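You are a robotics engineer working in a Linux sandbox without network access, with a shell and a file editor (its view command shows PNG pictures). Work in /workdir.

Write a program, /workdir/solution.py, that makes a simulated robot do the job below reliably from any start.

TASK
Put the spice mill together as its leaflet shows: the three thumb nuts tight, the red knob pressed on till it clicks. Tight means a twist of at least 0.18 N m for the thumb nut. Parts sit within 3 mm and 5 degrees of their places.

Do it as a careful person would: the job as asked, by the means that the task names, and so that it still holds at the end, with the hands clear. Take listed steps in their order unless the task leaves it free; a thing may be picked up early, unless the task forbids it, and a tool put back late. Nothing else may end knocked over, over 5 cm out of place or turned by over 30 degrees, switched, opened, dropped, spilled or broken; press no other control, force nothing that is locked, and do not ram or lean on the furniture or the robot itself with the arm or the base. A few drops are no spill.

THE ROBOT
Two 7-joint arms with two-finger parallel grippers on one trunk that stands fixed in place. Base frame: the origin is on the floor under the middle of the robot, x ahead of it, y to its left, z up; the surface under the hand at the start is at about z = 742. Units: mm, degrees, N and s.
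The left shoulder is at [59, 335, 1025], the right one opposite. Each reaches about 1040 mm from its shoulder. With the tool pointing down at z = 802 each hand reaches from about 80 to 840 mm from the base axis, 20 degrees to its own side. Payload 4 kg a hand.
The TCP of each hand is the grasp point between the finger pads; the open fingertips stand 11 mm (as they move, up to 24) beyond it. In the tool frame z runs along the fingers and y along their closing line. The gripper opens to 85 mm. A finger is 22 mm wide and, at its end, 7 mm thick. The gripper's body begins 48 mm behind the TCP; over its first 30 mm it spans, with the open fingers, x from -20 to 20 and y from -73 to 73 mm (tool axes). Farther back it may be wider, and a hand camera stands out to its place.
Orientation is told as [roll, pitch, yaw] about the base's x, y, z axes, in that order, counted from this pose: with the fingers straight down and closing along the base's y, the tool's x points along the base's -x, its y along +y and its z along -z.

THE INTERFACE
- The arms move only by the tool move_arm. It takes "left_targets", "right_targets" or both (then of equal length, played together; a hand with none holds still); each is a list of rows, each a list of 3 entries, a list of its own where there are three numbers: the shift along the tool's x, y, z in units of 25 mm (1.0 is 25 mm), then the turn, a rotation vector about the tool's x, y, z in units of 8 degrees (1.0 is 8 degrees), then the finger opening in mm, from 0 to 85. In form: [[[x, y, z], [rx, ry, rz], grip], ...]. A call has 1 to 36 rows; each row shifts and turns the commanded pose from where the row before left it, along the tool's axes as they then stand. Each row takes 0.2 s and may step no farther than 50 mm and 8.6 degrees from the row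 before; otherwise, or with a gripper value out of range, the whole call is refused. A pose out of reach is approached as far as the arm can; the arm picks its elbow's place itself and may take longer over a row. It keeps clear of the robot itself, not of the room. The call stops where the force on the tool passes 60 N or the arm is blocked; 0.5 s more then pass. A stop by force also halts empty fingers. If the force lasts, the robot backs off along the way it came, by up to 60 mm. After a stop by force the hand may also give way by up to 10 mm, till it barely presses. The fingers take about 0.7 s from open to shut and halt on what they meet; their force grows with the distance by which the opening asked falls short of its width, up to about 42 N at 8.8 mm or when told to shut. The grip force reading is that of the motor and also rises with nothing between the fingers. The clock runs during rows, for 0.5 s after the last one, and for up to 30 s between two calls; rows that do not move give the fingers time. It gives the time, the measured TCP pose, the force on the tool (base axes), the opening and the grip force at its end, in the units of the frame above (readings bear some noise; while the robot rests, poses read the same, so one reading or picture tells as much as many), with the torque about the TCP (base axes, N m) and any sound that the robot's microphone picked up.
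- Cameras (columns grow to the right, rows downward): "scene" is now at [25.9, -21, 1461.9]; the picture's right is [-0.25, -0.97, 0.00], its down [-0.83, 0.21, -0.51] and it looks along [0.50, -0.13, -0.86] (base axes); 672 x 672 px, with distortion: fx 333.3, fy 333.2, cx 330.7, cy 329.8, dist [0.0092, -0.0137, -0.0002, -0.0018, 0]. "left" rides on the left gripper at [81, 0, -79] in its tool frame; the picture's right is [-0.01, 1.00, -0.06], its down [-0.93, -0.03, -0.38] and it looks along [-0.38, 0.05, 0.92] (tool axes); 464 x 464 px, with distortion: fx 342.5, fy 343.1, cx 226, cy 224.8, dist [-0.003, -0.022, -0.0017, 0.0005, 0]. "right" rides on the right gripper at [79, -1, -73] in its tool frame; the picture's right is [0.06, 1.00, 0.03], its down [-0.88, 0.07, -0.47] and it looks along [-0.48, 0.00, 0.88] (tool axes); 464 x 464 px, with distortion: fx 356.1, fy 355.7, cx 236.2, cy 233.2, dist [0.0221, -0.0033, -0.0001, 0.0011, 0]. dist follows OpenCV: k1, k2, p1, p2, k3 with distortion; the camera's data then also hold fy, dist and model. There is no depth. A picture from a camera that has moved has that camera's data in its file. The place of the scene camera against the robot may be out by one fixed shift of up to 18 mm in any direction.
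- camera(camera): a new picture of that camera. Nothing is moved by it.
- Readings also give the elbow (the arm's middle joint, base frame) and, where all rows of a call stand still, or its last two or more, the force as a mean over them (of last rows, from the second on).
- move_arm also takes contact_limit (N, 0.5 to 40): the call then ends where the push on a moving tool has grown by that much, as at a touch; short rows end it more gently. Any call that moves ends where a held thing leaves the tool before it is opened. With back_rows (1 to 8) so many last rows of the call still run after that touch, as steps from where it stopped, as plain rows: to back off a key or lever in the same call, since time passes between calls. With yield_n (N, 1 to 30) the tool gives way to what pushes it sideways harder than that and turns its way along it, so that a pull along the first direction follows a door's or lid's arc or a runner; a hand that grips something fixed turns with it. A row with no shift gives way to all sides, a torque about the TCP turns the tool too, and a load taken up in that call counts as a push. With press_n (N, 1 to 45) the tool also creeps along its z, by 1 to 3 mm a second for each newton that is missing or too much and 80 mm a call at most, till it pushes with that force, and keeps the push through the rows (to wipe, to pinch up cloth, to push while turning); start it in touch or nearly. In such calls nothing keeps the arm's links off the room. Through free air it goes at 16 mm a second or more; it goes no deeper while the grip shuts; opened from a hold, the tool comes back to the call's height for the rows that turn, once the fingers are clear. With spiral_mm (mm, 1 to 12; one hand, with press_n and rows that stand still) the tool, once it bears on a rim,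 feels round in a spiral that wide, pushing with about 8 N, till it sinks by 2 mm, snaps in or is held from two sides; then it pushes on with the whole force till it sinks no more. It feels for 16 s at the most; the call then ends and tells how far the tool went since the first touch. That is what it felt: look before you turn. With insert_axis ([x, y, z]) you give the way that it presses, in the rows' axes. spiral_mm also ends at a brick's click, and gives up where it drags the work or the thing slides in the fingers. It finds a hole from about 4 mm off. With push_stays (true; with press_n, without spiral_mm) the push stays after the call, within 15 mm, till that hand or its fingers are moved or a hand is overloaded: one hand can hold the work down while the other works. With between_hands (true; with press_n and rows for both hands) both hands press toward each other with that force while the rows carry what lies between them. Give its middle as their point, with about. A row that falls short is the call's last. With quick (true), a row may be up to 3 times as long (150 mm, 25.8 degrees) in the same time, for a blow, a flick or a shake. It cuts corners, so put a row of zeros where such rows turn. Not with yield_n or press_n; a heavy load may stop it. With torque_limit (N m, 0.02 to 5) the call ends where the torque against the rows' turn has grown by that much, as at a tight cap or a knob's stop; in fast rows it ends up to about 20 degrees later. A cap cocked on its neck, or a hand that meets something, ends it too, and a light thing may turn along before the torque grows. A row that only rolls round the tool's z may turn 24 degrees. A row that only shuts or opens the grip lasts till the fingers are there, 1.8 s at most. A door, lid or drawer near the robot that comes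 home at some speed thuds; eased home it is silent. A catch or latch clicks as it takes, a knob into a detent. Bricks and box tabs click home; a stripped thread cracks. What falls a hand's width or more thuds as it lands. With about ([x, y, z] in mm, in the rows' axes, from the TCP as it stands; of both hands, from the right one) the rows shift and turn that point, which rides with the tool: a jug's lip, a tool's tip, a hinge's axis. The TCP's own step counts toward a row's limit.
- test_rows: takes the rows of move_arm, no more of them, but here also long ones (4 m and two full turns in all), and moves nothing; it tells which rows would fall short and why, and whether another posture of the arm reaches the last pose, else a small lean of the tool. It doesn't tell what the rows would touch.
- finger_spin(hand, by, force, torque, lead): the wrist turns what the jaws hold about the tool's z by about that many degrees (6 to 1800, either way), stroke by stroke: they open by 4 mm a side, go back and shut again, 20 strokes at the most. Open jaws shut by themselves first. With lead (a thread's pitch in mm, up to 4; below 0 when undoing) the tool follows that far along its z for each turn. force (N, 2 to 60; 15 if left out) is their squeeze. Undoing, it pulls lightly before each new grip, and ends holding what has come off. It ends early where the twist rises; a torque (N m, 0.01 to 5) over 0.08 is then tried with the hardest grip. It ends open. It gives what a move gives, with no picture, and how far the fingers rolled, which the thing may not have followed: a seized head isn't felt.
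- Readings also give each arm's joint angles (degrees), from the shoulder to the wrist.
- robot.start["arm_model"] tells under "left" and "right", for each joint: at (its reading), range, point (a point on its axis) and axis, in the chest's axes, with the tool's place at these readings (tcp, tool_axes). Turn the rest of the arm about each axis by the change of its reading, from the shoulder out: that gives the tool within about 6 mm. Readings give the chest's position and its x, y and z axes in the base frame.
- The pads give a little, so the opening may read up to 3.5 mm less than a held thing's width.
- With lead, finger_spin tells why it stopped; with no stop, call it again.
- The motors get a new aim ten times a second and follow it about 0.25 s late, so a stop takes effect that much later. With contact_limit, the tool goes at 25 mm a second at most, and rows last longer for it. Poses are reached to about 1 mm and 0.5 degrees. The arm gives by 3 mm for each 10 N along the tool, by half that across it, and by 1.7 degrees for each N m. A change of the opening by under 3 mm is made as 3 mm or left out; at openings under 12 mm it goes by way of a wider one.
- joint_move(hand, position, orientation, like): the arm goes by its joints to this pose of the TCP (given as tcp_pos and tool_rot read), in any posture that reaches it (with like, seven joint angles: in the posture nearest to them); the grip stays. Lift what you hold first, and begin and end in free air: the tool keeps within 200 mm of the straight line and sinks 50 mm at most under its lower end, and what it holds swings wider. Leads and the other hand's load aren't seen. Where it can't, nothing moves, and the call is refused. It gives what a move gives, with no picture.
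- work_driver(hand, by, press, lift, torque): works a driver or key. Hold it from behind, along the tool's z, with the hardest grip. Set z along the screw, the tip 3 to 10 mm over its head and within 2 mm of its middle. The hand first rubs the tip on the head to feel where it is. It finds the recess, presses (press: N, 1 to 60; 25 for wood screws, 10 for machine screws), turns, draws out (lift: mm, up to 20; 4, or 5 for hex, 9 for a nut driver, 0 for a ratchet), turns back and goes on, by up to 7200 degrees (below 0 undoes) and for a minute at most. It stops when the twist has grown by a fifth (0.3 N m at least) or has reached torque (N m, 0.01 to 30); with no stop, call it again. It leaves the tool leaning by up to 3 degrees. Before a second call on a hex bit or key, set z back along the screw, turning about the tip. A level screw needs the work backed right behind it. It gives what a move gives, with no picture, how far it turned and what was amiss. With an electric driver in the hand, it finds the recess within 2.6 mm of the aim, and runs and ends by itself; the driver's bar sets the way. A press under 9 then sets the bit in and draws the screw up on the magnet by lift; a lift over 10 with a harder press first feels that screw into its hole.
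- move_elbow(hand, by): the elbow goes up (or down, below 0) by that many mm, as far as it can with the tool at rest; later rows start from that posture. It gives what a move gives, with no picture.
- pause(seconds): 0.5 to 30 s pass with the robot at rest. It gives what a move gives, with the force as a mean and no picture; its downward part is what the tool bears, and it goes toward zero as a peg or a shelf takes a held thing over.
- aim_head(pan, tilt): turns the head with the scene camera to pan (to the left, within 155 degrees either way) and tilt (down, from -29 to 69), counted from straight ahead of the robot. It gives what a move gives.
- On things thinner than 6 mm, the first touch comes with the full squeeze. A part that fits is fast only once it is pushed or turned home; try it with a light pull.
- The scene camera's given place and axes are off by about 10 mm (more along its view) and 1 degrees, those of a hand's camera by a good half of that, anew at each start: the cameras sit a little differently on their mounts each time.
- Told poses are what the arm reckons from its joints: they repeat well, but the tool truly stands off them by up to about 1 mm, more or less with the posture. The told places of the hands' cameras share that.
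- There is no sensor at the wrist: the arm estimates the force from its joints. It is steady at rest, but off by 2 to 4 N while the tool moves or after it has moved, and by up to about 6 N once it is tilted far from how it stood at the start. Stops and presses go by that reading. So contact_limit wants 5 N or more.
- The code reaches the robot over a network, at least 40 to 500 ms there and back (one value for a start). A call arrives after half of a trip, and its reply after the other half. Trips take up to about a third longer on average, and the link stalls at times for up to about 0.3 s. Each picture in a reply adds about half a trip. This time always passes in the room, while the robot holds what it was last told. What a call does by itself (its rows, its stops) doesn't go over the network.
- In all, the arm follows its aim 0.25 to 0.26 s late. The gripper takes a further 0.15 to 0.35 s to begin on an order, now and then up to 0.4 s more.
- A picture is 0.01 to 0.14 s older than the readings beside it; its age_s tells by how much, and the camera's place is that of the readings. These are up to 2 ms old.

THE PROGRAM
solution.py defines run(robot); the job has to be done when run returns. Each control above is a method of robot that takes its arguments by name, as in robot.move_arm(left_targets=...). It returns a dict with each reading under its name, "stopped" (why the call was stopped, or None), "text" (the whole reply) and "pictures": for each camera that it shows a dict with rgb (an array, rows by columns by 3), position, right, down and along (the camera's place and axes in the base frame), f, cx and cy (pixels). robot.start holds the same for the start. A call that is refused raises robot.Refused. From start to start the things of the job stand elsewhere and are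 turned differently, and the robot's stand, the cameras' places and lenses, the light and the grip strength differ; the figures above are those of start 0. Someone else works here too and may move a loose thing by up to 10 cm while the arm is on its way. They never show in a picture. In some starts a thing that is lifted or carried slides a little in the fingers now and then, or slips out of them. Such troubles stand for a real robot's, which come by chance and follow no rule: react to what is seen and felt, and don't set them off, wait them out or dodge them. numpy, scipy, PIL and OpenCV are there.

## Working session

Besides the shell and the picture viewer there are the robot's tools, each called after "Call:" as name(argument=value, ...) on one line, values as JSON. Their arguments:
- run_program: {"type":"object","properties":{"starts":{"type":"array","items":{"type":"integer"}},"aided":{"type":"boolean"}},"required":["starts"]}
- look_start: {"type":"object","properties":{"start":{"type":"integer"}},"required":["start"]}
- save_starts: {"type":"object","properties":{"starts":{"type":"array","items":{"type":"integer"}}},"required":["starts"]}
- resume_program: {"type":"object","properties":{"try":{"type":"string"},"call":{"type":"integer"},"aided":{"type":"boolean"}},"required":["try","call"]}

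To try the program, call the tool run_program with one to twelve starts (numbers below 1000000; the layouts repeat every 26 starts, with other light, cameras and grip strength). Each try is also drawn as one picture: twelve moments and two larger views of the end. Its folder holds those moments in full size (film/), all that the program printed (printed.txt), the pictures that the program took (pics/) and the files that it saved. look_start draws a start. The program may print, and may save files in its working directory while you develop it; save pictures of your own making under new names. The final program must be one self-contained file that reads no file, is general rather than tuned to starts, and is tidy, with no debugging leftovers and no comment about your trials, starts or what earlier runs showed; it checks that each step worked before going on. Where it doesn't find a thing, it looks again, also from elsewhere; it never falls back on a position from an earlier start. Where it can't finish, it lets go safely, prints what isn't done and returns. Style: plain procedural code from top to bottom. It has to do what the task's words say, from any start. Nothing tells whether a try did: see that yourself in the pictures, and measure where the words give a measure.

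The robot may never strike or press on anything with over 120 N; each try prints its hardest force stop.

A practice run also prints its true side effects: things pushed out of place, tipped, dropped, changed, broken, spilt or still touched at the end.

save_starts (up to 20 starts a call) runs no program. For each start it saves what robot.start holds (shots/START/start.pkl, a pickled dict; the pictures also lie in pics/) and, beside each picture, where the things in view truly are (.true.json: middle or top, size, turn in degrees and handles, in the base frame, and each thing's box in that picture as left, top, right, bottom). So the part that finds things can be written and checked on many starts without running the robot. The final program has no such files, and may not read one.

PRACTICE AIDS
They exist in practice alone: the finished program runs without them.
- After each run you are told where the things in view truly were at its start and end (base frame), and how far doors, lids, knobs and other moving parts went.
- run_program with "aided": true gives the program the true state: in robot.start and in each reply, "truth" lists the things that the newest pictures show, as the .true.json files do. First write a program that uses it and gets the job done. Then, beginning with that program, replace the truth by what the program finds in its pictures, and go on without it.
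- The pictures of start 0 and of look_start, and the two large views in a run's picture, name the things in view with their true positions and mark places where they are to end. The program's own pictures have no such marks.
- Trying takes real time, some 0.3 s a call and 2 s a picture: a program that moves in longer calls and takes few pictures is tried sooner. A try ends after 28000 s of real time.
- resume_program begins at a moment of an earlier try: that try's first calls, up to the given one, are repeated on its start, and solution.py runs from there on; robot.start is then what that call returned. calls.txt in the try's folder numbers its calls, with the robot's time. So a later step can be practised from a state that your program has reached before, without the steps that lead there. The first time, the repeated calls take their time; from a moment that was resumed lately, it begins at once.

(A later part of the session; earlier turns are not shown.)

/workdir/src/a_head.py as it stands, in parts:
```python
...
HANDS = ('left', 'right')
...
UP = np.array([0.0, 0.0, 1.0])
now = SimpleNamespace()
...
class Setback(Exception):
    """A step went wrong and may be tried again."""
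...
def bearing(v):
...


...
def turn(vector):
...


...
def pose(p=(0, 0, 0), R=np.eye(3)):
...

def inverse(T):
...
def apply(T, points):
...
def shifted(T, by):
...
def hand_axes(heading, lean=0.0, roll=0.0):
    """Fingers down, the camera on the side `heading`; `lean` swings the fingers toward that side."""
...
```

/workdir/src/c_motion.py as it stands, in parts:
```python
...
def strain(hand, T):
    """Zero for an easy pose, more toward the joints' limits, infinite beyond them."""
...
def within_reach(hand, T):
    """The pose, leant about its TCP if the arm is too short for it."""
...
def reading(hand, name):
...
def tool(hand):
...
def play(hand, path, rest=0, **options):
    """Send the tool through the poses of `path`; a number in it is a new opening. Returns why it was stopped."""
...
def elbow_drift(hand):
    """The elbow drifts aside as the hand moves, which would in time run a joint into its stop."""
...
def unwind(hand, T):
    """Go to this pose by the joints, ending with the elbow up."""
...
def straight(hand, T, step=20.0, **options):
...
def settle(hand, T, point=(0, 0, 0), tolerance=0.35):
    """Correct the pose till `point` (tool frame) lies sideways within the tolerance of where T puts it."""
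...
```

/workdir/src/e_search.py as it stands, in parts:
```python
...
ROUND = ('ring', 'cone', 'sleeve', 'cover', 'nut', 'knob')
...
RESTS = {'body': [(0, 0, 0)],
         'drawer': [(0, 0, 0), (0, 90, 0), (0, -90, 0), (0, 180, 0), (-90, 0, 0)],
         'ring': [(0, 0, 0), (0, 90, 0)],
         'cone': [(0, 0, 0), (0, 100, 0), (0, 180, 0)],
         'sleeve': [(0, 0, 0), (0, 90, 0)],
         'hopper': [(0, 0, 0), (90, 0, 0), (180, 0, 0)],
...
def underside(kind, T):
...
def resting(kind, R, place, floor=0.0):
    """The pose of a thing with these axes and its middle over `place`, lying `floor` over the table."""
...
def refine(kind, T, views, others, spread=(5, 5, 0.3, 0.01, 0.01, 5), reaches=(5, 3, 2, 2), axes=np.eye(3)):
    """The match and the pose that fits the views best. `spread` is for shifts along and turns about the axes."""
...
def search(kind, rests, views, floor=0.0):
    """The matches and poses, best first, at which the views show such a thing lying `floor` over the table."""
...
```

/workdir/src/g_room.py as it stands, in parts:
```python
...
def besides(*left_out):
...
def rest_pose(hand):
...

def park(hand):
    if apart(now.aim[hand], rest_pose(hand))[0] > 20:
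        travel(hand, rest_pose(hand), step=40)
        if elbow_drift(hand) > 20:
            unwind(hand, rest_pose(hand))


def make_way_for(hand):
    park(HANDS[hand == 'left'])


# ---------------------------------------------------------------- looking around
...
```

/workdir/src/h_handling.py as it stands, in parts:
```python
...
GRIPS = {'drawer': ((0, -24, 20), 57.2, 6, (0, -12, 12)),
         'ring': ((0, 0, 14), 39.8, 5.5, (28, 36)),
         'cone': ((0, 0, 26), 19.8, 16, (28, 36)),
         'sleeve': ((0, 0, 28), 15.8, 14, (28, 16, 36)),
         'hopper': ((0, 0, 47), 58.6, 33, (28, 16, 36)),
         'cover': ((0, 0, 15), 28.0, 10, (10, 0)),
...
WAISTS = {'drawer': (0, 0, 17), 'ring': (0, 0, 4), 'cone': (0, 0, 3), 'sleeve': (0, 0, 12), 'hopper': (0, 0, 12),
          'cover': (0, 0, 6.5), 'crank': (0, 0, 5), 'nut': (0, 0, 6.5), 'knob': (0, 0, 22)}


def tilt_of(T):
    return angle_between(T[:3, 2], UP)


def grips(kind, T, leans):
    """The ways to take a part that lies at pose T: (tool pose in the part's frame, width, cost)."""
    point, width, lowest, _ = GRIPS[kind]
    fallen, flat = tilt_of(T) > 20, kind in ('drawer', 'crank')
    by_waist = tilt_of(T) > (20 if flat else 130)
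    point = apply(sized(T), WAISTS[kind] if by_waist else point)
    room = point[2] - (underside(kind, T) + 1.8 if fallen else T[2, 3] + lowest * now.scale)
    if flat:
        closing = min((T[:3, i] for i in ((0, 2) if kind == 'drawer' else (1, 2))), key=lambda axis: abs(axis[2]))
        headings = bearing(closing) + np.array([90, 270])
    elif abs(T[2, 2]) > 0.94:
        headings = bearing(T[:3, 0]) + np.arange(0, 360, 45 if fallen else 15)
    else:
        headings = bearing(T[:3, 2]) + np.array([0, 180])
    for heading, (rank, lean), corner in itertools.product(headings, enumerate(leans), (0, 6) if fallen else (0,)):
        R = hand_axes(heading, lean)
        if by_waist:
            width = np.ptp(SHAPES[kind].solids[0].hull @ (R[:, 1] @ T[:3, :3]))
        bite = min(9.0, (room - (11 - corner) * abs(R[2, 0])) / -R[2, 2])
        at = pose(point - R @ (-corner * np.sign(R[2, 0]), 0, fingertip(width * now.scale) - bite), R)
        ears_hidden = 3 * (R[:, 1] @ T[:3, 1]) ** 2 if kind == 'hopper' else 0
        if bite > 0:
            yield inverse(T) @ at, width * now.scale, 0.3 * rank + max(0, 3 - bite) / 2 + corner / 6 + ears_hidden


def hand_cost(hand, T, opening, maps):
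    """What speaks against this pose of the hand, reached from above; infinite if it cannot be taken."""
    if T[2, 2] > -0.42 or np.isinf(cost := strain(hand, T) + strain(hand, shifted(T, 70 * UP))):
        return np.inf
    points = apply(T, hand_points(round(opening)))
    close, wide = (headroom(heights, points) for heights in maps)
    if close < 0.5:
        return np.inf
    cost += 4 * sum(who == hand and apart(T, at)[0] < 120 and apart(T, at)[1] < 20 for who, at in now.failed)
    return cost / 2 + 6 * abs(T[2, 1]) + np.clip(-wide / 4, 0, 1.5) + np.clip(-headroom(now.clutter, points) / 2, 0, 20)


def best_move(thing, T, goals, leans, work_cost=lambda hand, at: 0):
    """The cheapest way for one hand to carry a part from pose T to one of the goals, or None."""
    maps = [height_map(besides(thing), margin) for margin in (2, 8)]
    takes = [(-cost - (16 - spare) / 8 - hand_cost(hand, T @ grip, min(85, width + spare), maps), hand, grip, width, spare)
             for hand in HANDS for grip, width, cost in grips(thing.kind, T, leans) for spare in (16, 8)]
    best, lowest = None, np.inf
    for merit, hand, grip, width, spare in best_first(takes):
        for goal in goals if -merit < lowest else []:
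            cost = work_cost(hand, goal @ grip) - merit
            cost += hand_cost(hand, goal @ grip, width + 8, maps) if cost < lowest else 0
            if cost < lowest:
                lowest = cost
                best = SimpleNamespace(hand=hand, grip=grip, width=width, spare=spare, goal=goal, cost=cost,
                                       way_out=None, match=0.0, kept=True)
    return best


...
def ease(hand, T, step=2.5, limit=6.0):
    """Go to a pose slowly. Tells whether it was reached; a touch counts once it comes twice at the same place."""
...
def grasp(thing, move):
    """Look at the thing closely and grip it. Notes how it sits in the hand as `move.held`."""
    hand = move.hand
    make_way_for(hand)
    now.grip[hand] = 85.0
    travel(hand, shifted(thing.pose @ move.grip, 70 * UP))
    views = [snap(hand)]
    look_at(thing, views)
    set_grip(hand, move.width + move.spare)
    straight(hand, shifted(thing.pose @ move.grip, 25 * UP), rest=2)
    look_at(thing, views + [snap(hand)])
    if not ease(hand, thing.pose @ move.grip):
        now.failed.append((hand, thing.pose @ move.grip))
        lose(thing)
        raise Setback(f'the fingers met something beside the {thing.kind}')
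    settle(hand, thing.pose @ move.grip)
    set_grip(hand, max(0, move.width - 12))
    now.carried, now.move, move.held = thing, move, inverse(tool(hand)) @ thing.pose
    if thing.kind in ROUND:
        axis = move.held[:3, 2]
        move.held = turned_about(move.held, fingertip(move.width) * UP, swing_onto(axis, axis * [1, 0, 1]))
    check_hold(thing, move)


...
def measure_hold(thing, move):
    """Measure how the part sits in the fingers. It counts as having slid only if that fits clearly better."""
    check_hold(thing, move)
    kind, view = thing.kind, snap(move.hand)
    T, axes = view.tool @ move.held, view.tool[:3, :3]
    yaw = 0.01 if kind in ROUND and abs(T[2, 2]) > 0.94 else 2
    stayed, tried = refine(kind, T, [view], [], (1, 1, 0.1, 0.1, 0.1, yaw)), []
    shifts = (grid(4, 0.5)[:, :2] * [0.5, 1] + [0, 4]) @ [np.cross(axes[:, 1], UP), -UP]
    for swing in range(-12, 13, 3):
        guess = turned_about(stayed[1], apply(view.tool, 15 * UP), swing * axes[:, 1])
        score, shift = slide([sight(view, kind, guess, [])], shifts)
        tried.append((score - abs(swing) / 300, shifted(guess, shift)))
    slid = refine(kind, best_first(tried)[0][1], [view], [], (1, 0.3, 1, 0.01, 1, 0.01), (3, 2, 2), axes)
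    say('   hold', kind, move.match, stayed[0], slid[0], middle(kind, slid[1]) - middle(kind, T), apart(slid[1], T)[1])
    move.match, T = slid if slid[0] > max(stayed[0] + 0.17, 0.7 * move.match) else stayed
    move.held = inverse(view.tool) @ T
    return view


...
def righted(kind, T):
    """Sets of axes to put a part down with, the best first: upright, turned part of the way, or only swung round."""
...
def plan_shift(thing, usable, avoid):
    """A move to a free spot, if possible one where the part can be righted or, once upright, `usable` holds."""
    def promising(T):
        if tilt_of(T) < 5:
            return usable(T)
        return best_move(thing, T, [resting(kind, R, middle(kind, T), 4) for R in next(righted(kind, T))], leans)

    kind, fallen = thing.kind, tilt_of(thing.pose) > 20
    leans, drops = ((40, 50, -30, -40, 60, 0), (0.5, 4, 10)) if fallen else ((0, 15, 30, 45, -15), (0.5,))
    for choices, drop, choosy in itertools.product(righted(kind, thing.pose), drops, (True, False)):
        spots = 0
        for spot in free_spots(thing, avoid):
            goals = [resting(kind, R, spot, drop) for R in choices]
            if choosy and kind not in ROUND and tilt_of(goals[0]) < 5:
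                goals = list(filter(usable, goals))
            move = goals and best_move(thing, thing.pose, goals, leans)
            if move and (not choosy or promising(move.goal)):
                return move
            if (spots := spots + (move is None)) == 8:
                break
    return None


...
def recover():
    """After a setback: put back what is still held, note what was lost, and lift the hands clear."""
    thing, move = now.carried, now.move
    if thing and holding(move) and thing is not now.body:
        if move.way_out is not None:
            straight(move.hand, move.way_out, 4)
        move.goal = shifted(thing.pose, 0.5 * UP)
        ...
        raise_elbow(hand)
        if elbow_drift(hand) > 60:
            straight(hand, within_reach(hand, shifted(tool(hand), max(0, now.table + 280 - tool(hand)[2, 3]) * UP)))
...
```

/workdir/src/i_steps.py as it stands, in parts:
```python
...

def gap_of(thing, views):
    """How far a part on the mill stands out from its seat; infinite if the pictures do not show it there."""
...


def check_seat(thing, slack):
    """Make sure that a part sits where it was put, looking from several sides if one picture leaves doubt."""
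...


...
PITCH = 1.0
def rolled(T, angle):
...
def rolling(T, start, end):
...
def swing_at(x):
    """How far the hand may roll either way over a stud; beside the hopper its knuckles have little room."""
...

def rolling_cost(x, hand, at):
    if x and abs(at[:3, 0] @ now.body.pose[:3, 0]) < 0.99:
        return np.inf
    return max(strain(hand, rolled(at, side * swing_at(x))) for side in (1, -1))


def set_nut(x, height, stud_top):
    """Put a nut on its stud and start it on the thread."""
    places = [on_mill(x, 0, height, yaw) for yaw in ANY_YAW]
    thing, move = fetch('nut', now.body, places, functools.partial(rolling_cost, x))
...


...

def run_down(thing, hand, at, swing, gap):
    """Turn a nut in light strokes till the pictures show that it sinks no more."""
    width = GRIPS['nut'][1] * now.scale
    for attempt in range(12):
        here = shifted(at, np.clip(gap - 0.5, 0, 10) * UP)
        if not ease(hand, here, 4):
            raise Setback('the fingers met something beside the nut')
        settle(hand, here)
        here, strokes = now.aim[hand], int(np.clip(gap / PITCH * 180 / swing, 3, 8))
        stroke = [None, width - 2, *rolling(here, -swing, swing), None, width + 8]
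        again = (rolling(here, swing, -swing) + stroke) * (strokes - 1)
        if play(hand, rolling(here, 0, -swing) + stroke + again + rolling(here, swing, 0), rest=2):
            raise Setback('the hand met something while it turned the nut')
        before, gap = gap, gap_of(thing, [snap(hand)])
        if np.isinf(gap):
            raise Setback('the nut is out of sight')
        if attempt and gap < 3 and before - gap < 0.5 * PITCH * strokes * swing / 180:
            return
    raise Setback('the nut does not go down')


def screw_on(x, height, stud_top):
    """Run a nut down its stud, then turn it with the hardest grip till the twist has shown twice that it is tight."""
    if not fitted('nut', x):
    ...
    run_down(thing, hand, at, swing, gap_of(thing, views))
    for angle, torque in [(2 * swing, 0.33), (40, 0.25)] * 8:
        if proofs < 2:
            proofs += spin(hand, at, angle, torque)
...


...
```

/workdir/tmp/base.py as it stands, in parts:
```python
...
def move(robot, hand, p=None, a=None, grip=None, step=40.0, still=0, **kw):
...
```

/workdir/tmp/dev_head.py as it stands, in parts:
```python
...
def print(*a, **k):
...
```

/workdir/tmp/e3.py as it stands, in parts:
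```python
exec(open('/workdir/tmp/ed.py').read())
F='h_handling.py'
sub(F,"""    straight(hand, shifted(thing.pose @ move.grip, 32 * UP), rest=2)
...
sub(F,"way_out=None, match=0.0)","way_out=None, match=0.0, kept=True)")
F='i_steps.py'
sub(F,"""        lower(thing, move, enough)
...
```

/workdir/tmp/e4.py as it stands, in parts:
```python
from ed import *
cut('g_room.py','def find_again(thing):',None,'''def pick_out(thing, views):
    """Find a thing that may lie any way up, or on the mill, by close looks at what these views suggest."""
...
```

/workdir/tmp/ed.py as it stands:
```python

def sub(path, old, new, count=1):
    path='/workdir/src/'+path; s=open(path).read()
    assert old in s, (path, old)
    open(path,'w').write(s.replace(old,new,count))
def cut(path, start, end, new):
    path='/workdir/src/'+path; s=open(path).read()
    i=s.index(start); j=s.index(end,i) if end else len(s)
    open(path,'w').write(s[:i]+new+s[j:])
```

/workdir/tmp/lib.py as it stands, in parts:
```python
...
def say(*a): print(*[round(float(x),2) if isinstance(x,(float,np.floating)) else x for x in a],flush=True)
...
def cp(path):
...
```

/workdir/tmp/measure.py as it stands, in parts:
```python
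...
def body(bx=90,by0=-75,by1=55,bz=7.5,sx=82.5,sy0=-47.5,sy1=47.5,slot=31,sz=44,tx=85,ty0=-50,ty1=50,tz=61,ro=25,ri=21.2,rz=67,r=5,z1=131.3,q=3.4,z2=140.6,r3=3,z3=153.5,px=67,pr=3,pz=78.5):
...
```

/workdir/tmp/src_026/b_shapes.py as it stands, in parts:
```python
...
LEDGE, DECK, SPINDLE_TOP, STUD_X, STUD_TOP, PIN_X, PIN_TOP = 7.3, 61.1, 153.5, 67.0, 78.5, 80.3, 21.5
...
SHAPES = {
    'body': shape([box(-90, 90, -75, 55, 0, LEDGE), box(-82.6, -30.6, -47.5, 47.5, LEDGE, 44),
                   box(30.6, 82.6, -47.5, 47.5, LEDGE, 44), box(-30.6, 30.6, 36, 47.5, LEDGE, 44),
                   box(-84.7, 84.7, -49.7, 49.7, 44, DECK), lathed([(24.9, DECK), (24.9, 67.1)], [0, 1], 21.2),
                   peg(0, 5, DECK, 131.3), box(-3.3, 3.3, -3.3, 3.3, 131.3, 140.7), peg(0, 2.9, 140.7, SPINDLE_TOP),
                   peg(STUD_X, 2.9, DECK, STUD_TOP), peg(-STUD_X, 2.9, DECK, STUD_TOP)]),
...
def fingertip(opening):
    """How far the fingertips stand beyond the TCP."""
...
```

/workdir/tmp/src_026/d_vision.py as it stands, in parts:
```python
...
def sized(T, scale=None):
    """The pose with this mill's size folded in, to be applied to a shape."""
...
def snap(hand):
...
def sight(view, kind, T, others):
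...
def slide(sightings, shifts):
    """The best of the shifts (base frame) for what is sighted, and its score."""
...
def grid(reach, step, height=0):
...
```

View /workdir/tmp/m.png

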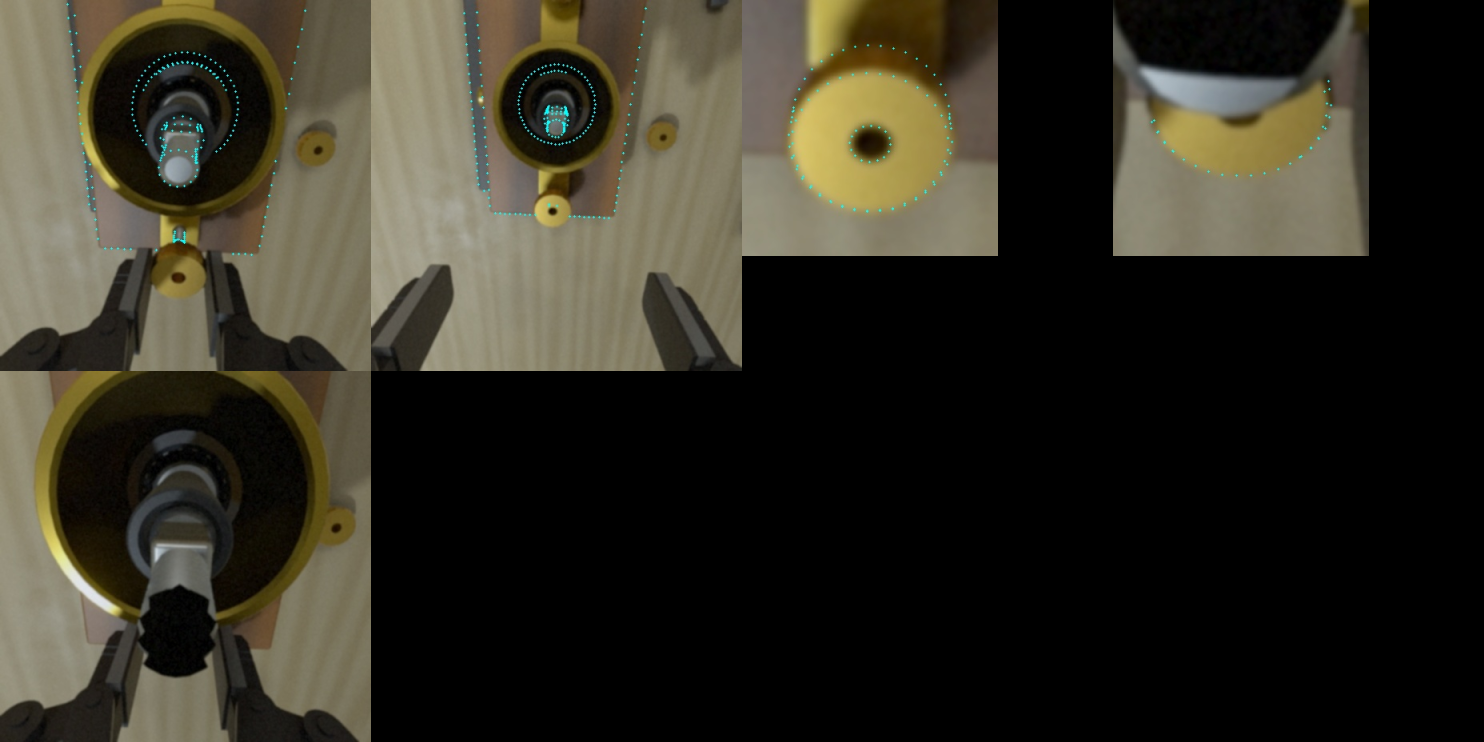

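```bash
cd /workdir && grep -n -B3 -A3 "PRINT Setback" runs/027_start4/log.txt | cut -c1-200; n=$(grep "out of reach" runs/027_start4/log.txt | head -1 | awk '{print $1}'); awk -v n=$n '$1>=n-5 && $1<=n+6' runs/027_start4/joints.txt | cut -c1-190; echo; grep -B19 -A12 "PRINT Setback: the nut does" runs/027_start8/log.txt | sed "s/'hand': //; s/'force': 60, //; s/, 'lead': 1.0//" | cut -c1-330 | awk 'NR<6 || NR>17'
```

```text
340- 551 1414   fit 186 measure_hold knob 0.58 [0.06 0.37 0.18] [-0.63  0.1   0.  ] true [0.1 0.7 0.9] tilt 0
341- 551 1414    hold knob 0.0 0.57 0.58 [-0.1   0.54  0.18] 0.65
342- 552 1414    > move_arm {} left hand out of reach, approached as far as the arm can: row 28 (row 28: joint 6, 7 at its end (1 is at the shoulder); short by 5.0 mm and 5.0 degrees) [0.3, 0.1, 0.4]
343: 552 1421 PRINT Setback: the left hand did not get where it should: out of reach
344- 554 1428    > move_elbow {'hand': 'left', 'by': 200.0}  [-0.5, 0.7, -0.9]
345- 555 1431   fit 187 measure_hold knob 0.56 [-0.01  0.02 -0.  ] [-0.01 -0.    0.  ] true [0.5 0.8 1.2] tilt 0
346- 555 1431   fit 188 measure_hold knob 0.57 [0.06 0.35 0.17] [-0.62  0.1   0.  ] true [0.5 0.7 1. ] tilt 0
--
385- 598 1504   fit 210 gap_of nut 0.77 [ 0.06  0.04 -0.26] [0. 0. 0.] true [-0.4  0.1 -0.4] tilt 0
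386- 598 1504    gap nut [0.06 0.74 0.14] 0.77
387- 602 1510    > move_arm {} left hand out of reach, approached as far as the arm can: row 9 (row 9: joint 7 at its end (1 is at the shoulder); short by 1.0 mm and 23.0 degrees) [-0.1, -1.0, 4.6]
388: 602 1514 PRINT Setback: row 1 steps farther than a row can; nothing moved
389- 604 1516    > move_arm {} left hand out of reach, approached as far as the arm can: row 6 (row 6: joint 6, 7 at its end (1 is at the shoulder); short by 9.0 mm and 0.0 degrees) [0.4, 0.2, -1.9]
390- 605 1518    > move_arm {} left hand out of reach, approached as far as the arm can: row 2 (row 2: joint 6, 7 at its end (1 is at the shoulder); short by 17.0 mm and 0.0 degrees) [-1.4, 0.0, 0.3]
391- 606 1519    > joint_move {'hand': 'left', 'position': [480.0, 520.0, 1027.1797411545604], 'orientation': [0.0, 0.0, 180.0], 'like': [-23.72212389963999, 21.705654461736238, 0.0, 82.88311674581638
547 move_arm l [479 136 785] [  0   0 -99] [  10   43  -23  102 -155  -40   52] off [ -16    2  -23    0 -155  -77  159] 470 open 40.4 0.1 F [1.0, -0.3, 0.0] 
548 move_arm l [480 136 784] [  0   0 -99] [  10   43  -23  102 -155  -40   52] off [ -16    2  -23    0 -155  -77  159] 470 open 40.4 0.0 F [0.2, -0.1, 0.3] 
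549 move_arm l [480 136 784] [  0   0 -99] [   9   44  -24  102 -155  -40   53] off [ -16    3  -24    0 -155  -78  158] 471 open 24.4 29.5 F [0.3, -0.4, 0.7] 
550 move_arm l [480 136 814] [  0   0 -99] [   8   41  -26  100 -156  -44   54] off [ -17    3  -26    0 -156  -86  160] 477 open 24.4 29.9 F [0.3, 0.4, -1.9] knob [ 1.3 -0.3 21.1] tilt 0 ya
552 move_arm l [408 -63 952] [ 0  0 85] [  19   79 -116   76  -96 -118  176] off [ -30   45 -116    0  -96 -187  129] 580 open 24.4 29.6 F [0.3, 0.1, 0.4] knob [ 1.1  0.4 21.8] tilt 0 yaw 56
553 move_arm l [480 135 809] [  0   0 -99] [ -15   72  -84  100 -107  -81   17] off [ -41   34  -84   -1 -106 -121  122] 474 open 24.4 29.9 F [-0.8, 0.1, -0.6] knob [ 1.   0.1 20.9] tilt 0 y
554 move_elbow l [480 135 809] [  0   0 -99] [  17   39  -11  101 -170  -41   66] off [  -8    1  -11    0 -169  -82  171] 474 open 24.4 29.7 F [-0.5, 0.7, -0.9] knob [ 1.1  0.  21. ] tilt 0
556 move_arm l [479 135 784] [  0   0 -99] [  10   43  -23  102 -156  -40   53] off [ -15    2  -23    0 -156  -77  159] 469 open 24.4 29.8 F [0.0, 0.6, 1.4] knob [ 1.1 -0.4 21. ] tilt 0 yaw
557 move_arm l [479 135 784] [  0   0 -99] [  10   43  -23  102 -156  -40   53] off [ -15    2  -23    0 -156  -77  159] 469 open 32.8 0.0 F [0.0, 0.7, 1.3] knob [ 1.1 -0.3 21. ] tilt 0 yaw 
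558 move_arm l [480 134 829] [  0   0 -99] [   6   39  -28  100 -156  -47   53] off [ -19    3  -28    0 -156  -90  159] 478 open 32.8 0.1 F [-0.4, 0.6, -1.5] 

 330  607    gap nut [ 0.1  -0.47  2.04] 0.6
 339  643   fit 117 gap_of nut 0.74 [-0.08  0.2   0.37] [-0.  0. -0.] true [-0.1 -0.3  0.2] tilt 0
 339  643    gap nut [0.62 0.9  1.97] 0.74
 341  645    > finger_spin {'right', 'by': 70, 'torque': 0.33} fingers rolled: 70.0 | strokes: 2 [0.0, 1.2, 0.4]
 343  654    > finger_spin {'right', 'by': 40, 'torque': 0.25} fingers rolled: 40.0 | strokes: 1 [-0.7, -1.9, -2.1]
 369  765    > finger_spin {'right', 'by': 70, 'torque': 0.33} fingers rolled: 70.0 | strokes: 2 [1.4, -0.5, 1.3]
 371  774    > finger_spin {'right', 'by': 40, 'torque': 0.25} fingers rolled: 22.0 | strokes: 2 | stopped: the twist at the wrist rose to the torque asked for [-0.2, -1.2, -1.5]
 373  792 PRINT Setback: the nut does not get tight
 376  795   fit 118 gap_of nut 0.71 [ 0.08  0.11 -0.12] [-0.  0. -0.] true [0.4 0.5 1.2] tilt 0
 376  795    gap nut [ 0.08  0.11 -2.12] 0.71
 378  798   fit 119 measure body 0.59 [-0.14  0.15 -0.02] [-0.    0.   -0.02] true [ 0.5  0.7 -0.3] tilt 0
 378  798   fit 120 measure body 0.58 [-0.14  0.14 -0.05] [-0.   -0.   -0.02] true [ 0.5  0.7 -0.3] tilt 0
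 378  798   fit 121 measure body 0.58 [-0.03  0.03  0.  ] [-0.   -0.    0.01] true [ 0.5  0.7 -0.3] tilt 0
 379  800   fit 122 gap_of nut 0.69 [0.28 0.05 0.62] [-0.  0.  0.] true [ 0.3 -0.2 -0.3] tilt 0
 379  800    gap nut [ 0.28  0.75 -0.48] 0.69
 383  817   fit 123 gap_of nut 0.62 [0.18 0.25 0.35] [-0.  0. -0.] true [0.4 0.3 0.5] tilt 0
 383  817    gap nut [ 0.18  0.25 -1.35] 0.62
 390  833   fit 124 gap_of nut 0.63 [0.16 0.22 0.39] [-0.  0. -0.] true [0.5 0.3 0.5] tilt 0
 390  833    gap nut [ 0.16  0.22 -1.31] 0.63
 392  835    > finger_spin {'right', 'by': 70, 'torque': 0.33} fingers rolled: 70.0 | strokes: 2 [0.9, 0.2, 0.3]
```

```bash
cd /workdir && grep -B16 -A3 "PRINT Setback: the drawer" runs/027_start11/log.txt | cut -c1-200;  n=$(grep "drawer does not go" runs/027_start11/log.txt | head -1 | awk '{print $1}'); awk -v n=$n '$1>=n-12 && $1<=n+2' runs/027_start11/joints.txt | cut -c1-200 | sed 's/\[[-0-9 ]*\] off \[[-0-9 ]*\]//'
```

```text
  83  159 DONE make_room
  85  165   fit 9 look_at drawer 0.59 [ 0.64  0.01 -0.33] [-0.    0.   -1.16] true [ 0.7 -1.   0.6] tilt 0
  85  165   fit 10 look_at drawer 0.59 [ 0.14  0.14 -0.3 ] [-0.    0.   -0.13] true [ 0.6 -1.1  0.9] tilt 0
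  88  168   fit 11 look_at drawer 0.56 [-0.06 -0.    0.06] [ 0.   -0.   -0.04] true [ 0.6 -1.1  0.9] tilt 0
  88  168   fit 12 look_at drawer 0.59 [ 0.02  0.01 -0.03] [-0.   -0.   -0.01] true [ 0.6 -1.1  0.9] tilt 0
  92  174   fit 13 measure_hold drawer 0.41 [0.49 0.56 0.04] [ 0.02 -0.03 -0.25] true [-0.4 -1.1  1.2] tilt 0
  92  174   fit 14 measure_hold drawer 0.49 [-0.02 -0.04  0.46] [ 0.3 -0.2 -0. ] true [-0.5 -1.3  0.7] tilt 0
  92  174    hold drawer 0.0 0.41 0.49 [0.61 0.73 0.5 ] 0.47
  96  185   fit 15 measure_hold drawer 0.06 [ 0.04 -0.25  0.01] [ 0.01 -0.   -0.27] true [  0.5  -1.7 -14.5] tilt 9
  96  185   fit 16 measure_hold drawer 0.35 [-0.08 -0.32 -0.24] [-0.17  0.01  0.  ] true [ 0.6 -0.6 -6.3] tilt 9
  96  185    hold drawer 0.41 0.06 0.35 [-0.08 -1.32 -8.23] 0.31
  96  185   fit 17 measure body 0.52 [ 0.03 -0.28 -0.22] [ 0.   -0.    0.11] true [ 0.1 -0.2  0.8] tilt 0
  96  185   fit 18 measure body 0.53 [-0.   -0.36 -0.38] [ 0.   -0.    0.12] true [ 0.1 -0.1  1. ] tilt 0
  96  185   fit 19 measure body 0.52 [-0.04 -0.12 -0.2 ] [ 0.   -0.    0.02] true [ 0.1 -0.1  1. ] tilt 0
 105  193    > move_arm {'contact_limit': 6.0} stopped in row 5 (left hand): touch [0.6, 0.7, 4.7]
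 106  194    > move_arm {'contact_limit': 6.0} stopped in row 7 (left hand): touch [0.7, 1.1, 4.4]
 106  196 PRINT Setback: the drawer does not go in
 109  205   fit 20 measure_hold drawer 0.22 [-0.21 -0.3   0.02] [ 0.   -0.01 -0.06] true [ 2.6  2.  -0.1] tilt 6
 109  205   fit 21 measure_hold drawer 0.50 [ 0.44  0.74 -0.29] [ 0.38 -0.26 -0.  ] true [ 0.8 -0.7  0.7] tilt 6
 109  205    hold drawer 0.35 0.22 0.5 [ 1.57  2.44 -0.82] 6.47
95 move_arm l [593 106 846] [  0 -12 -94]  576 open 60.0 36.0 F [1.3, 0.2, 1.4] drawer [-15.3   0.7  32.5] tilt 9 yaw 176.0
97 move_arm l [592  97 799] [  0 -12 -94]  568 open 60.0 36.1 F [0.4, 1.8, 5.2] drawer [-15.6   0.9  32.2] tilt 7 yaw 176.0
98 move_arm l [592  98 787] [  0 -12 -94]  566 open 59.5 35.3 F [1.6, 1.2, 7.0] drawer [-17.9   0.1  28.5] tilt 3 yaw 177.0
99 move_arm l [592  98 786] [  0 -12 -94]  565 open 59.5 35.4 F [2.6, 1.2, 6.2] drawer [-18.3   0.4  27.7] tilt 3 yaw 177.0
100 move_arm l [591  96 786] [  0 -12 -94]  566 open 59.5 35.8 F [1.6, 0.7, 5.2] drawer [-18.3   0.7  28.4] tilt 4 yaw 177.0
101 move_arm l [591  96 786] [  0 -12 -94]  567 open 59.5 36.0 F [1.7, 0.8, 6.1] drawer [-18.3   0.8  28.1] tilt 4 yaw 177.0
102 move_arm l [591  96 785] [  0 -12 -94]  567 open 59.5 35.4 F [1.9, -0.2, 5.6] drawer [-18.3   0.8  27.6] tilt 4 yaw 176.0
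103 move_arm l [591  96 785] [  0 -12 -94]  567 open 59.5 36.4 F [1.9, -0.1, 5.6] drawer [-18.4   0.8  27.6] tilt 4 yaw 176.0
104 move_arm l [591  97 785] [  0 -12 -94]  567 open 59.5 35.8 F [1.5, -1.0, 4.8] drawer [-18.2   0.8  27. ] tilt 5 yaw 176.0
105 move_arm l [590  92 784] [  0 -12 -94]  568 open 59.5 35.9 F [0.6, 0.7, 4.7] drawer [-18.4   0.1  26.8] tilt 5 yaw 176.0
106 move_arm l [590  92 784] [  0 -12 -94]  568 open 59.5 35.4 F [0.7, 1.1, 4.4] drawer [-18.3   0.6  27.6] tilt 6 yaw 176.0
107 move_arm l [590  96 784] [  0 -11 -94]  567 open 59.5 35.6 F [1.0, -1.4, 1.8] drawer [-18.6   0.   26.9] tilt 6 yaw 177.0
108 move_arm l [409  57 800] [  0 -12  56]  463 open 59.5 35.8 F [0.7, 1.0, -1.5] drawer [-19.1  -0.5  26.8] tilt 6 yaw -33.0
```

```bash
cd /workdir && cat > tmp/spins.py <<'EOF'
import sys,re
for run in sys.argv[1:]:
    J={}
    for l in open(run+'/joints.txt'):
        m=re.search(r'open (\S+) (\S+) F.*nut \[.*yaw (\S+)',l)
        if m: J[int(l.split()[0])]=float(m[3])
    out=[]
    for l in open(run+'/log.txt'):
        if 'finger_spin' in l:
            n=int(l.split()[0]); by=re.search(r"'by': (\d+)",l)[1]; rolled=re.search(r'rolled: (\S+)',l)
            d=(J[n-1]-J[n]+180)%360-180 if n in J and n-1 in J else float('nan')
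            out.append('%s/%.0f/%.0f%s%s'%(by,float(rolled[1]) if rolled else -1,d,'T' if 'twist' in l else 'S' if 'stopped' in l else '','!CRACK' if 'crack' in l else ''))
        elif 'DONE screw' in l: out=out+['|']
    s=' '.join(out).split('|')
    print(run[-8:],' | '.join('(%d) '%len(p.split())+' '.join(p.split()[-5:]) for p in s if p.strip()))
EOF
python3 tmp/spins.py runs/027_*; grep -h "finger_spin" runs/027_*/log.txt | grep stopped | sed 's/.*stopped: //; s/\[.*//' | sort | uniq -c; grep " l \[" runs/027_start4/joints.txt | awk '$1>=520 && $1<=541' | cut -c1-150
```

```text
7_start0 (2) 70/1/3T 40/20/3T | (2) 70/2/5T 40/1/6T | (2) 116/1/4T 40/1/0T | (2) 116/21/4T 40/2/0T
_start11 (2) 70/17/6T 40/1/1T | (2) 70/11/6T 40/2/1T | (2) 116/17/6T 40/2/0T | (2) 116/2/1T 40/1/1T
7_start2 (2) 70/12/-3T 40/0/7T | (2) 70/1/13T 40/26/2T | (2) 116/2/2T 40/1/1T | (2) 116/11/3T 40/2/0T
7_start3 (2) 70/11/5T 40/0/2T | (8) 40/40/39 70/70/70 40/40/40 70/41/55T 40/1/3T | (2) 116/8/12T 40/2/0T | (2) 116/1/1T 40/1/0T
7_start4 (10) 40/40/13 70/70/1 40/11/0T 70/70/1 40/2/0T | (12) 40/40/0 70/70/1 40/21/0T 70/70/0 40/21/0T | (4) 116/116/10 40/2/0T 116/116/1 40/2/1T | (3) 116/116/1 40/2/0T 116/48/1T
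7_start6 (4) 70/70/1 40/21/0T 70/70/1 40/22/0T
7_start8 (19) 70/70/51 40/22/5T 70/70/1 40/1/0T 70/17/0T | (7) 70/70/71 40/40/40 70/70/70 40/2/4T 70/1/3T | (2) 116/11/6T 40/2/0T | (2) 116/68/1T 40/2/0T
7_start9 
     51 the twist at the wrist rose to the torque asked for 
520 move_arm l [469 168 845] [  0 -40 -69] [-11  34 -10 127 -80  33 -33] off [ -8   1 -10   0   3  -5  -1] 342 open 40.4 0.1 F [-0.6, 0.2, -0.9] 
521 move_arm l [468 168 799] [  0 -40 -70] [-12  41 -10 127 -91  31 -18] off [ -9   1 -10   0   2  -7   0] 339 open 40.4 0.0 F [-0.7, -0.3, -0.6] 
523 move_arm l [468 168 774] [  0 -40 -70] [-11  46 -10 127 -97  32 -10] off [ -8   1 -10   0   1  -7   2] 340 open 40.4 0.0 F [-0.6, 0.4, 0.6] 
524 move_arm l [468 168 774] [  0 -40 -70] [-11  46 -10 127 -97  32 -10] off [ -8   1 -10   0   1  -7   2] 340 open 40.4 0.0 F [-0.7, 0.3, 0.7] 
525 move_arm l [468 169 774] [  0 -40 -70] [-12  46 -10 127 -97  32 -10] off [ -8   1 -10   0   1  -7   2] 340 open 40.4 0.0 F [-0.7, -0.2, -0.5] 
526 move_arm l [468 168 775] [  0 -40 -70] [-11  46 -10 127 -97  32 -10] off [ -8   1 -10   0   1  -7   2] 340 open 40.4 0.0 F [-0.5, 0.0, -0.8] 
527 move_arm l [470 169 775] [  0 -40 -70] [-12  46 -10 127 -96  32 -11] off [ -8   1 -10   0   1  -7   2] 341 open 40.4 0.1 F [-1.1, -0.3, -1.1] 
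528 move_arm l [468 168 774] [  0 -40 -70] [-11  46 -10 127 -97  32 -10] off [ -8   1 -10   0   1  -7   2] 340 open 40.4 0.1 F [0.5, 0.0, -1.4] 
529 move_arm l [468 168 774] [  0 -40 -69] [-12  46 -10 127 -97  32 -11] off [ -8   1 -10   0   1  -7   2] 340 open 24.4 29.6 F [1.3, -0.3, -1.0] 
530 move_arm l [468 168 804] [  0 -40 -69] [-12  41 -10 127 -89  32 -21] off [ -9   1 -10   0   2  -6   0] 340 open 24.4 29.7 F [0.5, -0.5, -2.4] knob
532 move_arm l [472 126 810] [   0   40 -128] [  35   50  -25  103 -115  -68   27] off [ -17    3  -25    0 -166 -123  169] 467 open 24.4 29.5 F [0.8,
533 move_elbow l [472 126 810] [   0   40 -128] [  42   47  -15  103 -120  -62   31] off [ -10    1  -15    1 -171 -117  173] 467 open 24.4 29.9 F [1.
535 move_arm l [473 127 785] [   0   40 -129] [  42   50  -14  104 -118  -60   28] off [ -10    1  -14    1 -171 -112  173] 464 open 24.4 29.6 F [0.8,
536 move_arm l [473 127 785] [   0   40 -129] [  42   50  -14  104 -118  -60   28] off [ -10    1  -14    1 -171 -112  173] 464 open 32.0 0.1 F [0.7, 
537 move_arm l [473 126 830] [   0   40 -129] [  41   45  -16  103 -122  -64   33] off [ -11    1  -16    1 -171 -120  173] 466 open 32.0 0.0 F [0.6, 
538 move_arm l [480 136 855] [  0   0 -99] [   4   38  -33   99 -155  -51   52] off [ -22    4  -33    0 -155  -98  158] 483 open 84.8 0.0 F [0.4, 0.2
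539 move_elbow l [480 136 855] [  0   0 -99] [  14   34  -16   99 -168  -48   63] off [ -11    1  -16    0 -168  -95  170] 484 open 84.8 0.1 F [0.5, 0
541 move_arm l [480 136 855] [  0   0 -99] [  14   34  -16   99 -168  -48   63] off [ -11    1  -16    0 -168  -95  170] 484 open 40.4 0.0 F [0.4, 0.4
```

```bash
cd /workdir/tmp && cat > e5.py <<'EOF'
from ed import *
# crosswise grips
sub('h_handling.py','''

def tilt_of(T):''','''
# Where a long part is held lengthwise when it lies too far out for the usual grip.
ENDS = {'drawer': ((0, 39.2, 28), 3.0, 12), 'crank': ((PIN_X, 0, 17), 5.6, 8.5)}


def tilt_of(T):''')
s=open('/workdir/src/h_handling.py').read().replace("(0, 0, 22)}\n\n# Where a long","(0, 0, 22)}\n# Where a long"); open('/workdir/src/h_handling.py','w').write(s)
cut('h_handling.py','def grips(kind, T, leans):','def hand_cost(','''def holds(kind, T, lengthwise):
    """Where a part at pose T can be held: the point, the lowest z for a fingertip, the width and the hand's heading."""
    def breadth(heading):
        return np.ptp(SHAPES[kind].solids[0].hull @ (hand_axes(heading)[:, 1] @ T[:3, :3]))

    def across(axis):
        return bearing(axis) + np.array([90, 270])

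    (point, width, lowest, _), fallen = GRIPS[kind], tilt_of(T) > 20
    floor = underside(kind, T) + 1.8 if fallen else T[2, 3] + lowest * now.scale
    if kind in ENDS:
        headings = across(min((T[:3, i] for i in ((0, 2) if kind == 'drawer' else (1, 2))), key=lambda axis: abs(axis[2])))
    elif abs(T[2, 2]) > 0.94:
        headings = bearing(T[:3, 0]) + np.arange(0, 360, 45 if fallen else 15)
    else:
        headings = across(T[:3, 2]) + 90
        if lengthwise and kind in ROUND:
            yield from ((SHAPES[kind].middle, floor, breadth(heading) - 2, heading) for heading in across(T[:3, 2]))
    if lengthwise and kind in ENDS and not fallen:
        end, thickness, lowest = ENDS[kind]
        yield from ((end, T[2, 3] + lowest * now.scale, thickness, heading + 90) for heading in headings)
    by_waist = tilt_of(T) > (20 if kind in ENDS else 130)
    for heading in headings:
        yield (WAISTS[kind], floor, breadth(heading), heading) if by_waist else (point, floor, width, heading)


def grips(kind, T, leans, lengthwise):
    """The ways to take a part that lies at pose T: (tool pose in the part's frame, width, cost)."""
    corners = (0, 6) if tilt_of(T) > 20 else (0,)
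    for hold, (rank, lean), corner in itertools.product(holds(kind, T, lengthwise), enumerate(leans), corners):
        point, floor, width, R = apply(sized(T), hold[0]), hold[1], hold[2] * now.scale, hand_axes(hold[3], lean)
        bite = min(9.0, (point[2] - floor - (11 - corner) * abs(R[2, 0])) / -R[2, 2])
        at = pose(point - R @ (-corner * np.sign(R[2, 0]), 0, fingertip(width) - bite), R)
        ears_hidden = 3 * (R[:, 1] @ T[:3, 1]) ** 2 if kind == 'hopper' else 0
        if bite > 0:
            yield inverse(T) @ at, width, 0.3 * rank + max(0, 3 - bite) / 2 + corner / 6 + ears_hidden


''')
sub('h_handling.py','def best_move(thing, T, goals, leans, work_cost=lambda hand, at: 0):','def best_move(thing, T, goals, leans, work_cost=lambda hand, at: 0, lengthwise=False):')
sub('h_handling.py','''             for hand in HANDS for grip, width, cost in grips(thing.kind, T, leans) for spare in (16, 8)]''','''             for grip, width, cost in grips(thing.kind, T, leans, lengthwise) for hand in HANDS for spare in (16, 8)]''')
sub('h_handling.py','''    for choices, drop, choosy in itertools.product(righted(kind, thing.pose), drops, (True, False)):''','''    for lengthwise, choices, drop, choosy in itertools.product((False, True), righted(kind, thing.pose), drops, (True, False)):''')
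sub('h_handling.py','''best_move(thing, thing.pose, goals, leans)
''','''best_move(thing, thing.pose, goals, leans, lengthwise=lengthwise)
''')
sub('h_handling.py','''    if thing.kind in ROUND:
        axis = move.held[:3, 2]
''','''    axis = move.held[:3, 2]
    if thing.kind in ROUND and abs(axis[1]) < 0.5:
''')
sub('h_handling.py',"(grid(4, 0.5)[:, :2] * [0.5, 1] + [0, 4])","(grid(7, 0.5)[:, :2] * [0.4, 1] + [0, 7])")
# untangle
sub('g_room.py','''def make_way_for(hand):
''','''def untangle(hand):
    """If the elbow has swung far aside or the wrist has flipped over, go high and back to the side by the joints."""
    if elbow_drift(hand) > 60 or reading(hand, 'joint angles')[5] < 0:
        high = shifted(rest_pose(hand), 50 * UP)
        straight(hand, within_reach(hand, shifted(tool(hand), max(0, (high - tool(hand))[2, 3]) * UP)))
        unwind(hand, high)


def make_way_for(hand):
''')
sub('g_room.py','''    park(HANDS[hand == 'left'])
''','''    park(HANDS[hand == 'left'])
    untangle(hand)
''')
sub('g_room.py','''def park(hand):
''','''def park(hand):
    untangle(hand)
''')
cut('h_handling.py','''        if elbow_drift(hand) > 60:''',None,'')
# nuts
cut('i_steps.py','def rolling_cost(','def set_nut(','''def rolling_cost(x, hand, at):
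    """Beside the hopper the fingers have to close across the mill, best with the camera on the outer side."""
    outward = np.sign(x) * at[:3, 0] @ now.body.pose[:3, 0]
    if x and abs(outward) < 0.99:
        return np.inf
    return max(strain(hand, rolled(at, side * swing_at(x))) for side in (1, -1)) + 1.5 * (outward < 0)


''')
cut('i_steps.py','def run_down(','def screw_on(','''def run_down(thing, hand, at, swing, gap):
    """Turn a nut in light strokes till the pictures show that it sinks no more."""
    width = GRIPS['nut'][1] * now.scale
    for attempt in range(12):
        here = rolled(shifted(at, np.clip(gap - 0.5, 0, 10) * UP), swing)
        if not attempt:
            straight(hand, shifted(here, 25 * UP))
        if not ease(hand, here, 4):
            raise Setback('the fingers met something beside the nut')
        settle(hand, here)
        here, strokes = now.aim[hand], int(np.clip(gap / PITCH * 180 / swing, 4, 8))
        stroke = [*rolling(here, 0, -2 * swing), None, width - 2, *rolling(here, -2 * swing, 0), None, width + 8]
        if play(hand, stroke * strokes, rest=3):
            raise Setback('the hand met something while it turned the nut')
        before, seen = gap, gap_of(thing, [snap(hand)], 0.01 if attempt else 0.7)
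        gap = seen if np.isfinite(seen) else gap - 1
        if attempt and gap < 3 and before - seen < 0.4 * PITCH * strokes * swing / 180:
            return
    raise Setback('the nut does not go down')


''')
cut('i_steps.py','def gap_of(','def check_seat(','''def gap_of(thing, views, leeway=0.7):
    """How far a part on the mill stands out from its seat; infinite if the pictures do not show it there."""
    axes = now.body.pose[:3, :3] @ turn((90, 0, 0)) if thing.kind == 'drawer' else np.eye(3)
    others, guess = besides(thing), shifted(thing.pose, 3 * axes[:, 2])
    shifts = np.array(list(itertools.product(*[(-leeway, 0, leeway)] * 2, np.arange(-6, 10, 0.3))))
    _, shift = slide([sight(view, thing.kind, guess, others) for view in views], shifts @ axes.T)
    spread = (leeway / 2, leeway / 2, 2, 0.01, 0.01, 0.3)
    score, T = refine(thing.kind, shifted(guess, shift), views, others, spread, (3, 2, 2), axes)
    gap = (T - thing.pose)[:3, 3] @ axes[:, 2]
    say('   gap', thing.kind, (T - thing.pose)[:3, 3] @ axes, score)
    if score < 0.22:
        return np.inf
    thing.pose = shifted(T, -gap * axes[:, 2])
    return gap


''')
sub('i_steps.py',"[(2 * swing, 0.33), (40, 0.25)] * 8:\n        if proofs < 2:","[(2 * swing, 0.33), (40, 0.25), (40, 0.25)] * 8:\n        if proofs < 3:")
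sub('i_steps.py',"has shown twice that","has shown again and again that")
EOF
python3 e5.py; tail -20 ../src/h_handling.py
cat > t12.py <<'EOF'
from lib import *
rng=np.random.default_rng(int(sys.argv[1]))
cp('state_11.pkl'); now.clutter[:]=0
allth=now.things
for kind in ('drawer','crank','knob','cover','ring','nut','hopper','cone')[int(sys.argv[1])::2]:
    th=[t for t in allth if t.kind==kind][0]; now.things=[now.body,th]
    bad=[]; t0=time.time(); n=0
    for k in range(40):
        p=np.array([rng.uniform(760,900),rng.uniform(-350,350)]) if k%4 else np.array([rng.uniform(300,400),rng.uniform(-520,450)])
        yaw=rng.uniform(0,360)
        th.pose=resting(kind,turn(yaw*UP)@turn(RESTS[kind][0]),p)
        m=plan_shift(th,lambda T:True,0)
        if not m: bad.append((*p.round().astype(int).tolist(),round(yaw)))
    print(kind,'%.0fs'%(time.time()-t0),sorted(bad),flush=True)
EOF
(timeout 560 python3 t12.py 0 > o0.txt 2>&1 & timeout 560 python3 t12.py 1 > o1.txt 2>&1; wait); cat o0.txt o1.txt
```

```text
        shift(loose[0], functools.partial(direct, loose[0]), work_area(now.body.pose) * (kind == 'drawer'))
    raise GiveUp(f'the {kind} cannot be held the way it has to go on')


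def recover():
    """After a setback: put back what is still held, note what was lost, and lift the hands clear."""
    thing, move = now.carried, now.move
    if thing and holding(move) and thing is not now.body:
        if move.way_out is not None:
            straight(move.hand, move.way_out, 4)
        move.goal = shifted(thing.pose, 0.5 * UP)
        set_down(thing, move)
    elif thing:
        now.carried = None
        lose(thing, tool(move.hand)[:3, 3])
    for hand in HANDS:
        if tool(hand)[2, 3] < now.table + 230:
            set_grip(hand, reading(hand, 'opening') + 10)
            straight(hand, within_reach(hand, shifted(tool(hand), 70 * UP)), 8)
        raise_elbow(hand)
drawer 5s []
knob 78s [(841, -214, 189), (894, 298, 269)]
ring 5s []
hopper 5s []
crank 9s [(869, 79, 330), (876, -64, 198), (881, 264, 170), (895, -245, 174)]
cover 34s [(811, -36, 132), (813, 3, 6), (823, -90, 172), (835, -34, 345), (845, 214, 227), (848, 136, 188), (857, 0, 28), (860, -157, 48), (866, 68, 330), (868, 18, 54), (868, 20, 220), (878, -77, 351), (878, 307, 8), (879, -263, 264), (887, -338, 109), (894, 208, 242), (895, -69, 106), (900, -166, 306)]
nut 9s [(888, 11, 109), (895, -29, 301)]
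cone 6s []
```

```bash
cd /workdir/tmp && sed -i 's/lengthwise=lengthwise/anyhow=anyhow/; s/lengthwise=False/anyhow=False/; s/T, lengthwise)/T, anyhow)/; s/leans, lengthwise)/leans, anyhow)/; s/if lengthwise and/if anyhow and/; s/for lengthwise, choices/for anyhow, choices/' ../src/h_handling.py && python3 - <<'EOF'
from ed import *
sub('h_handling.py',"corners = (0, 6) if tilt_of(T) > 20 else (0,)","corners = (0, 6) if anyhow or tilt_of(T) > 20 else (0,)")
sub('h_handling.py','''"""The ways to take a part that lies at pose T: (tool pose in the part's frame, width, cost)."""''','''"""The ways to take a part at pose T: (tool pose in its frame, width, cost). `anyhow` admits awkward ones."""''')
EOF
grep -n lengthwise ../src/*.py; sed -i "s/for kind in (.*)\[int/for kind in ('crank','cover','nut','knob')[int/" t12.py
(timeout 560 python3 t12.py 0 > o0.txt 2>&1 & timeout 560 python3 t12.py 1 > o1.txt 2>&1; wait); cat o0.txt o1.txt
```

```text
../src/h_handling.py:20:# Where a long part is held lengthwise when it lies too far out for the usual grip.
crank 7s []
nut 6s []
cover 21s []
knob 62s []
```

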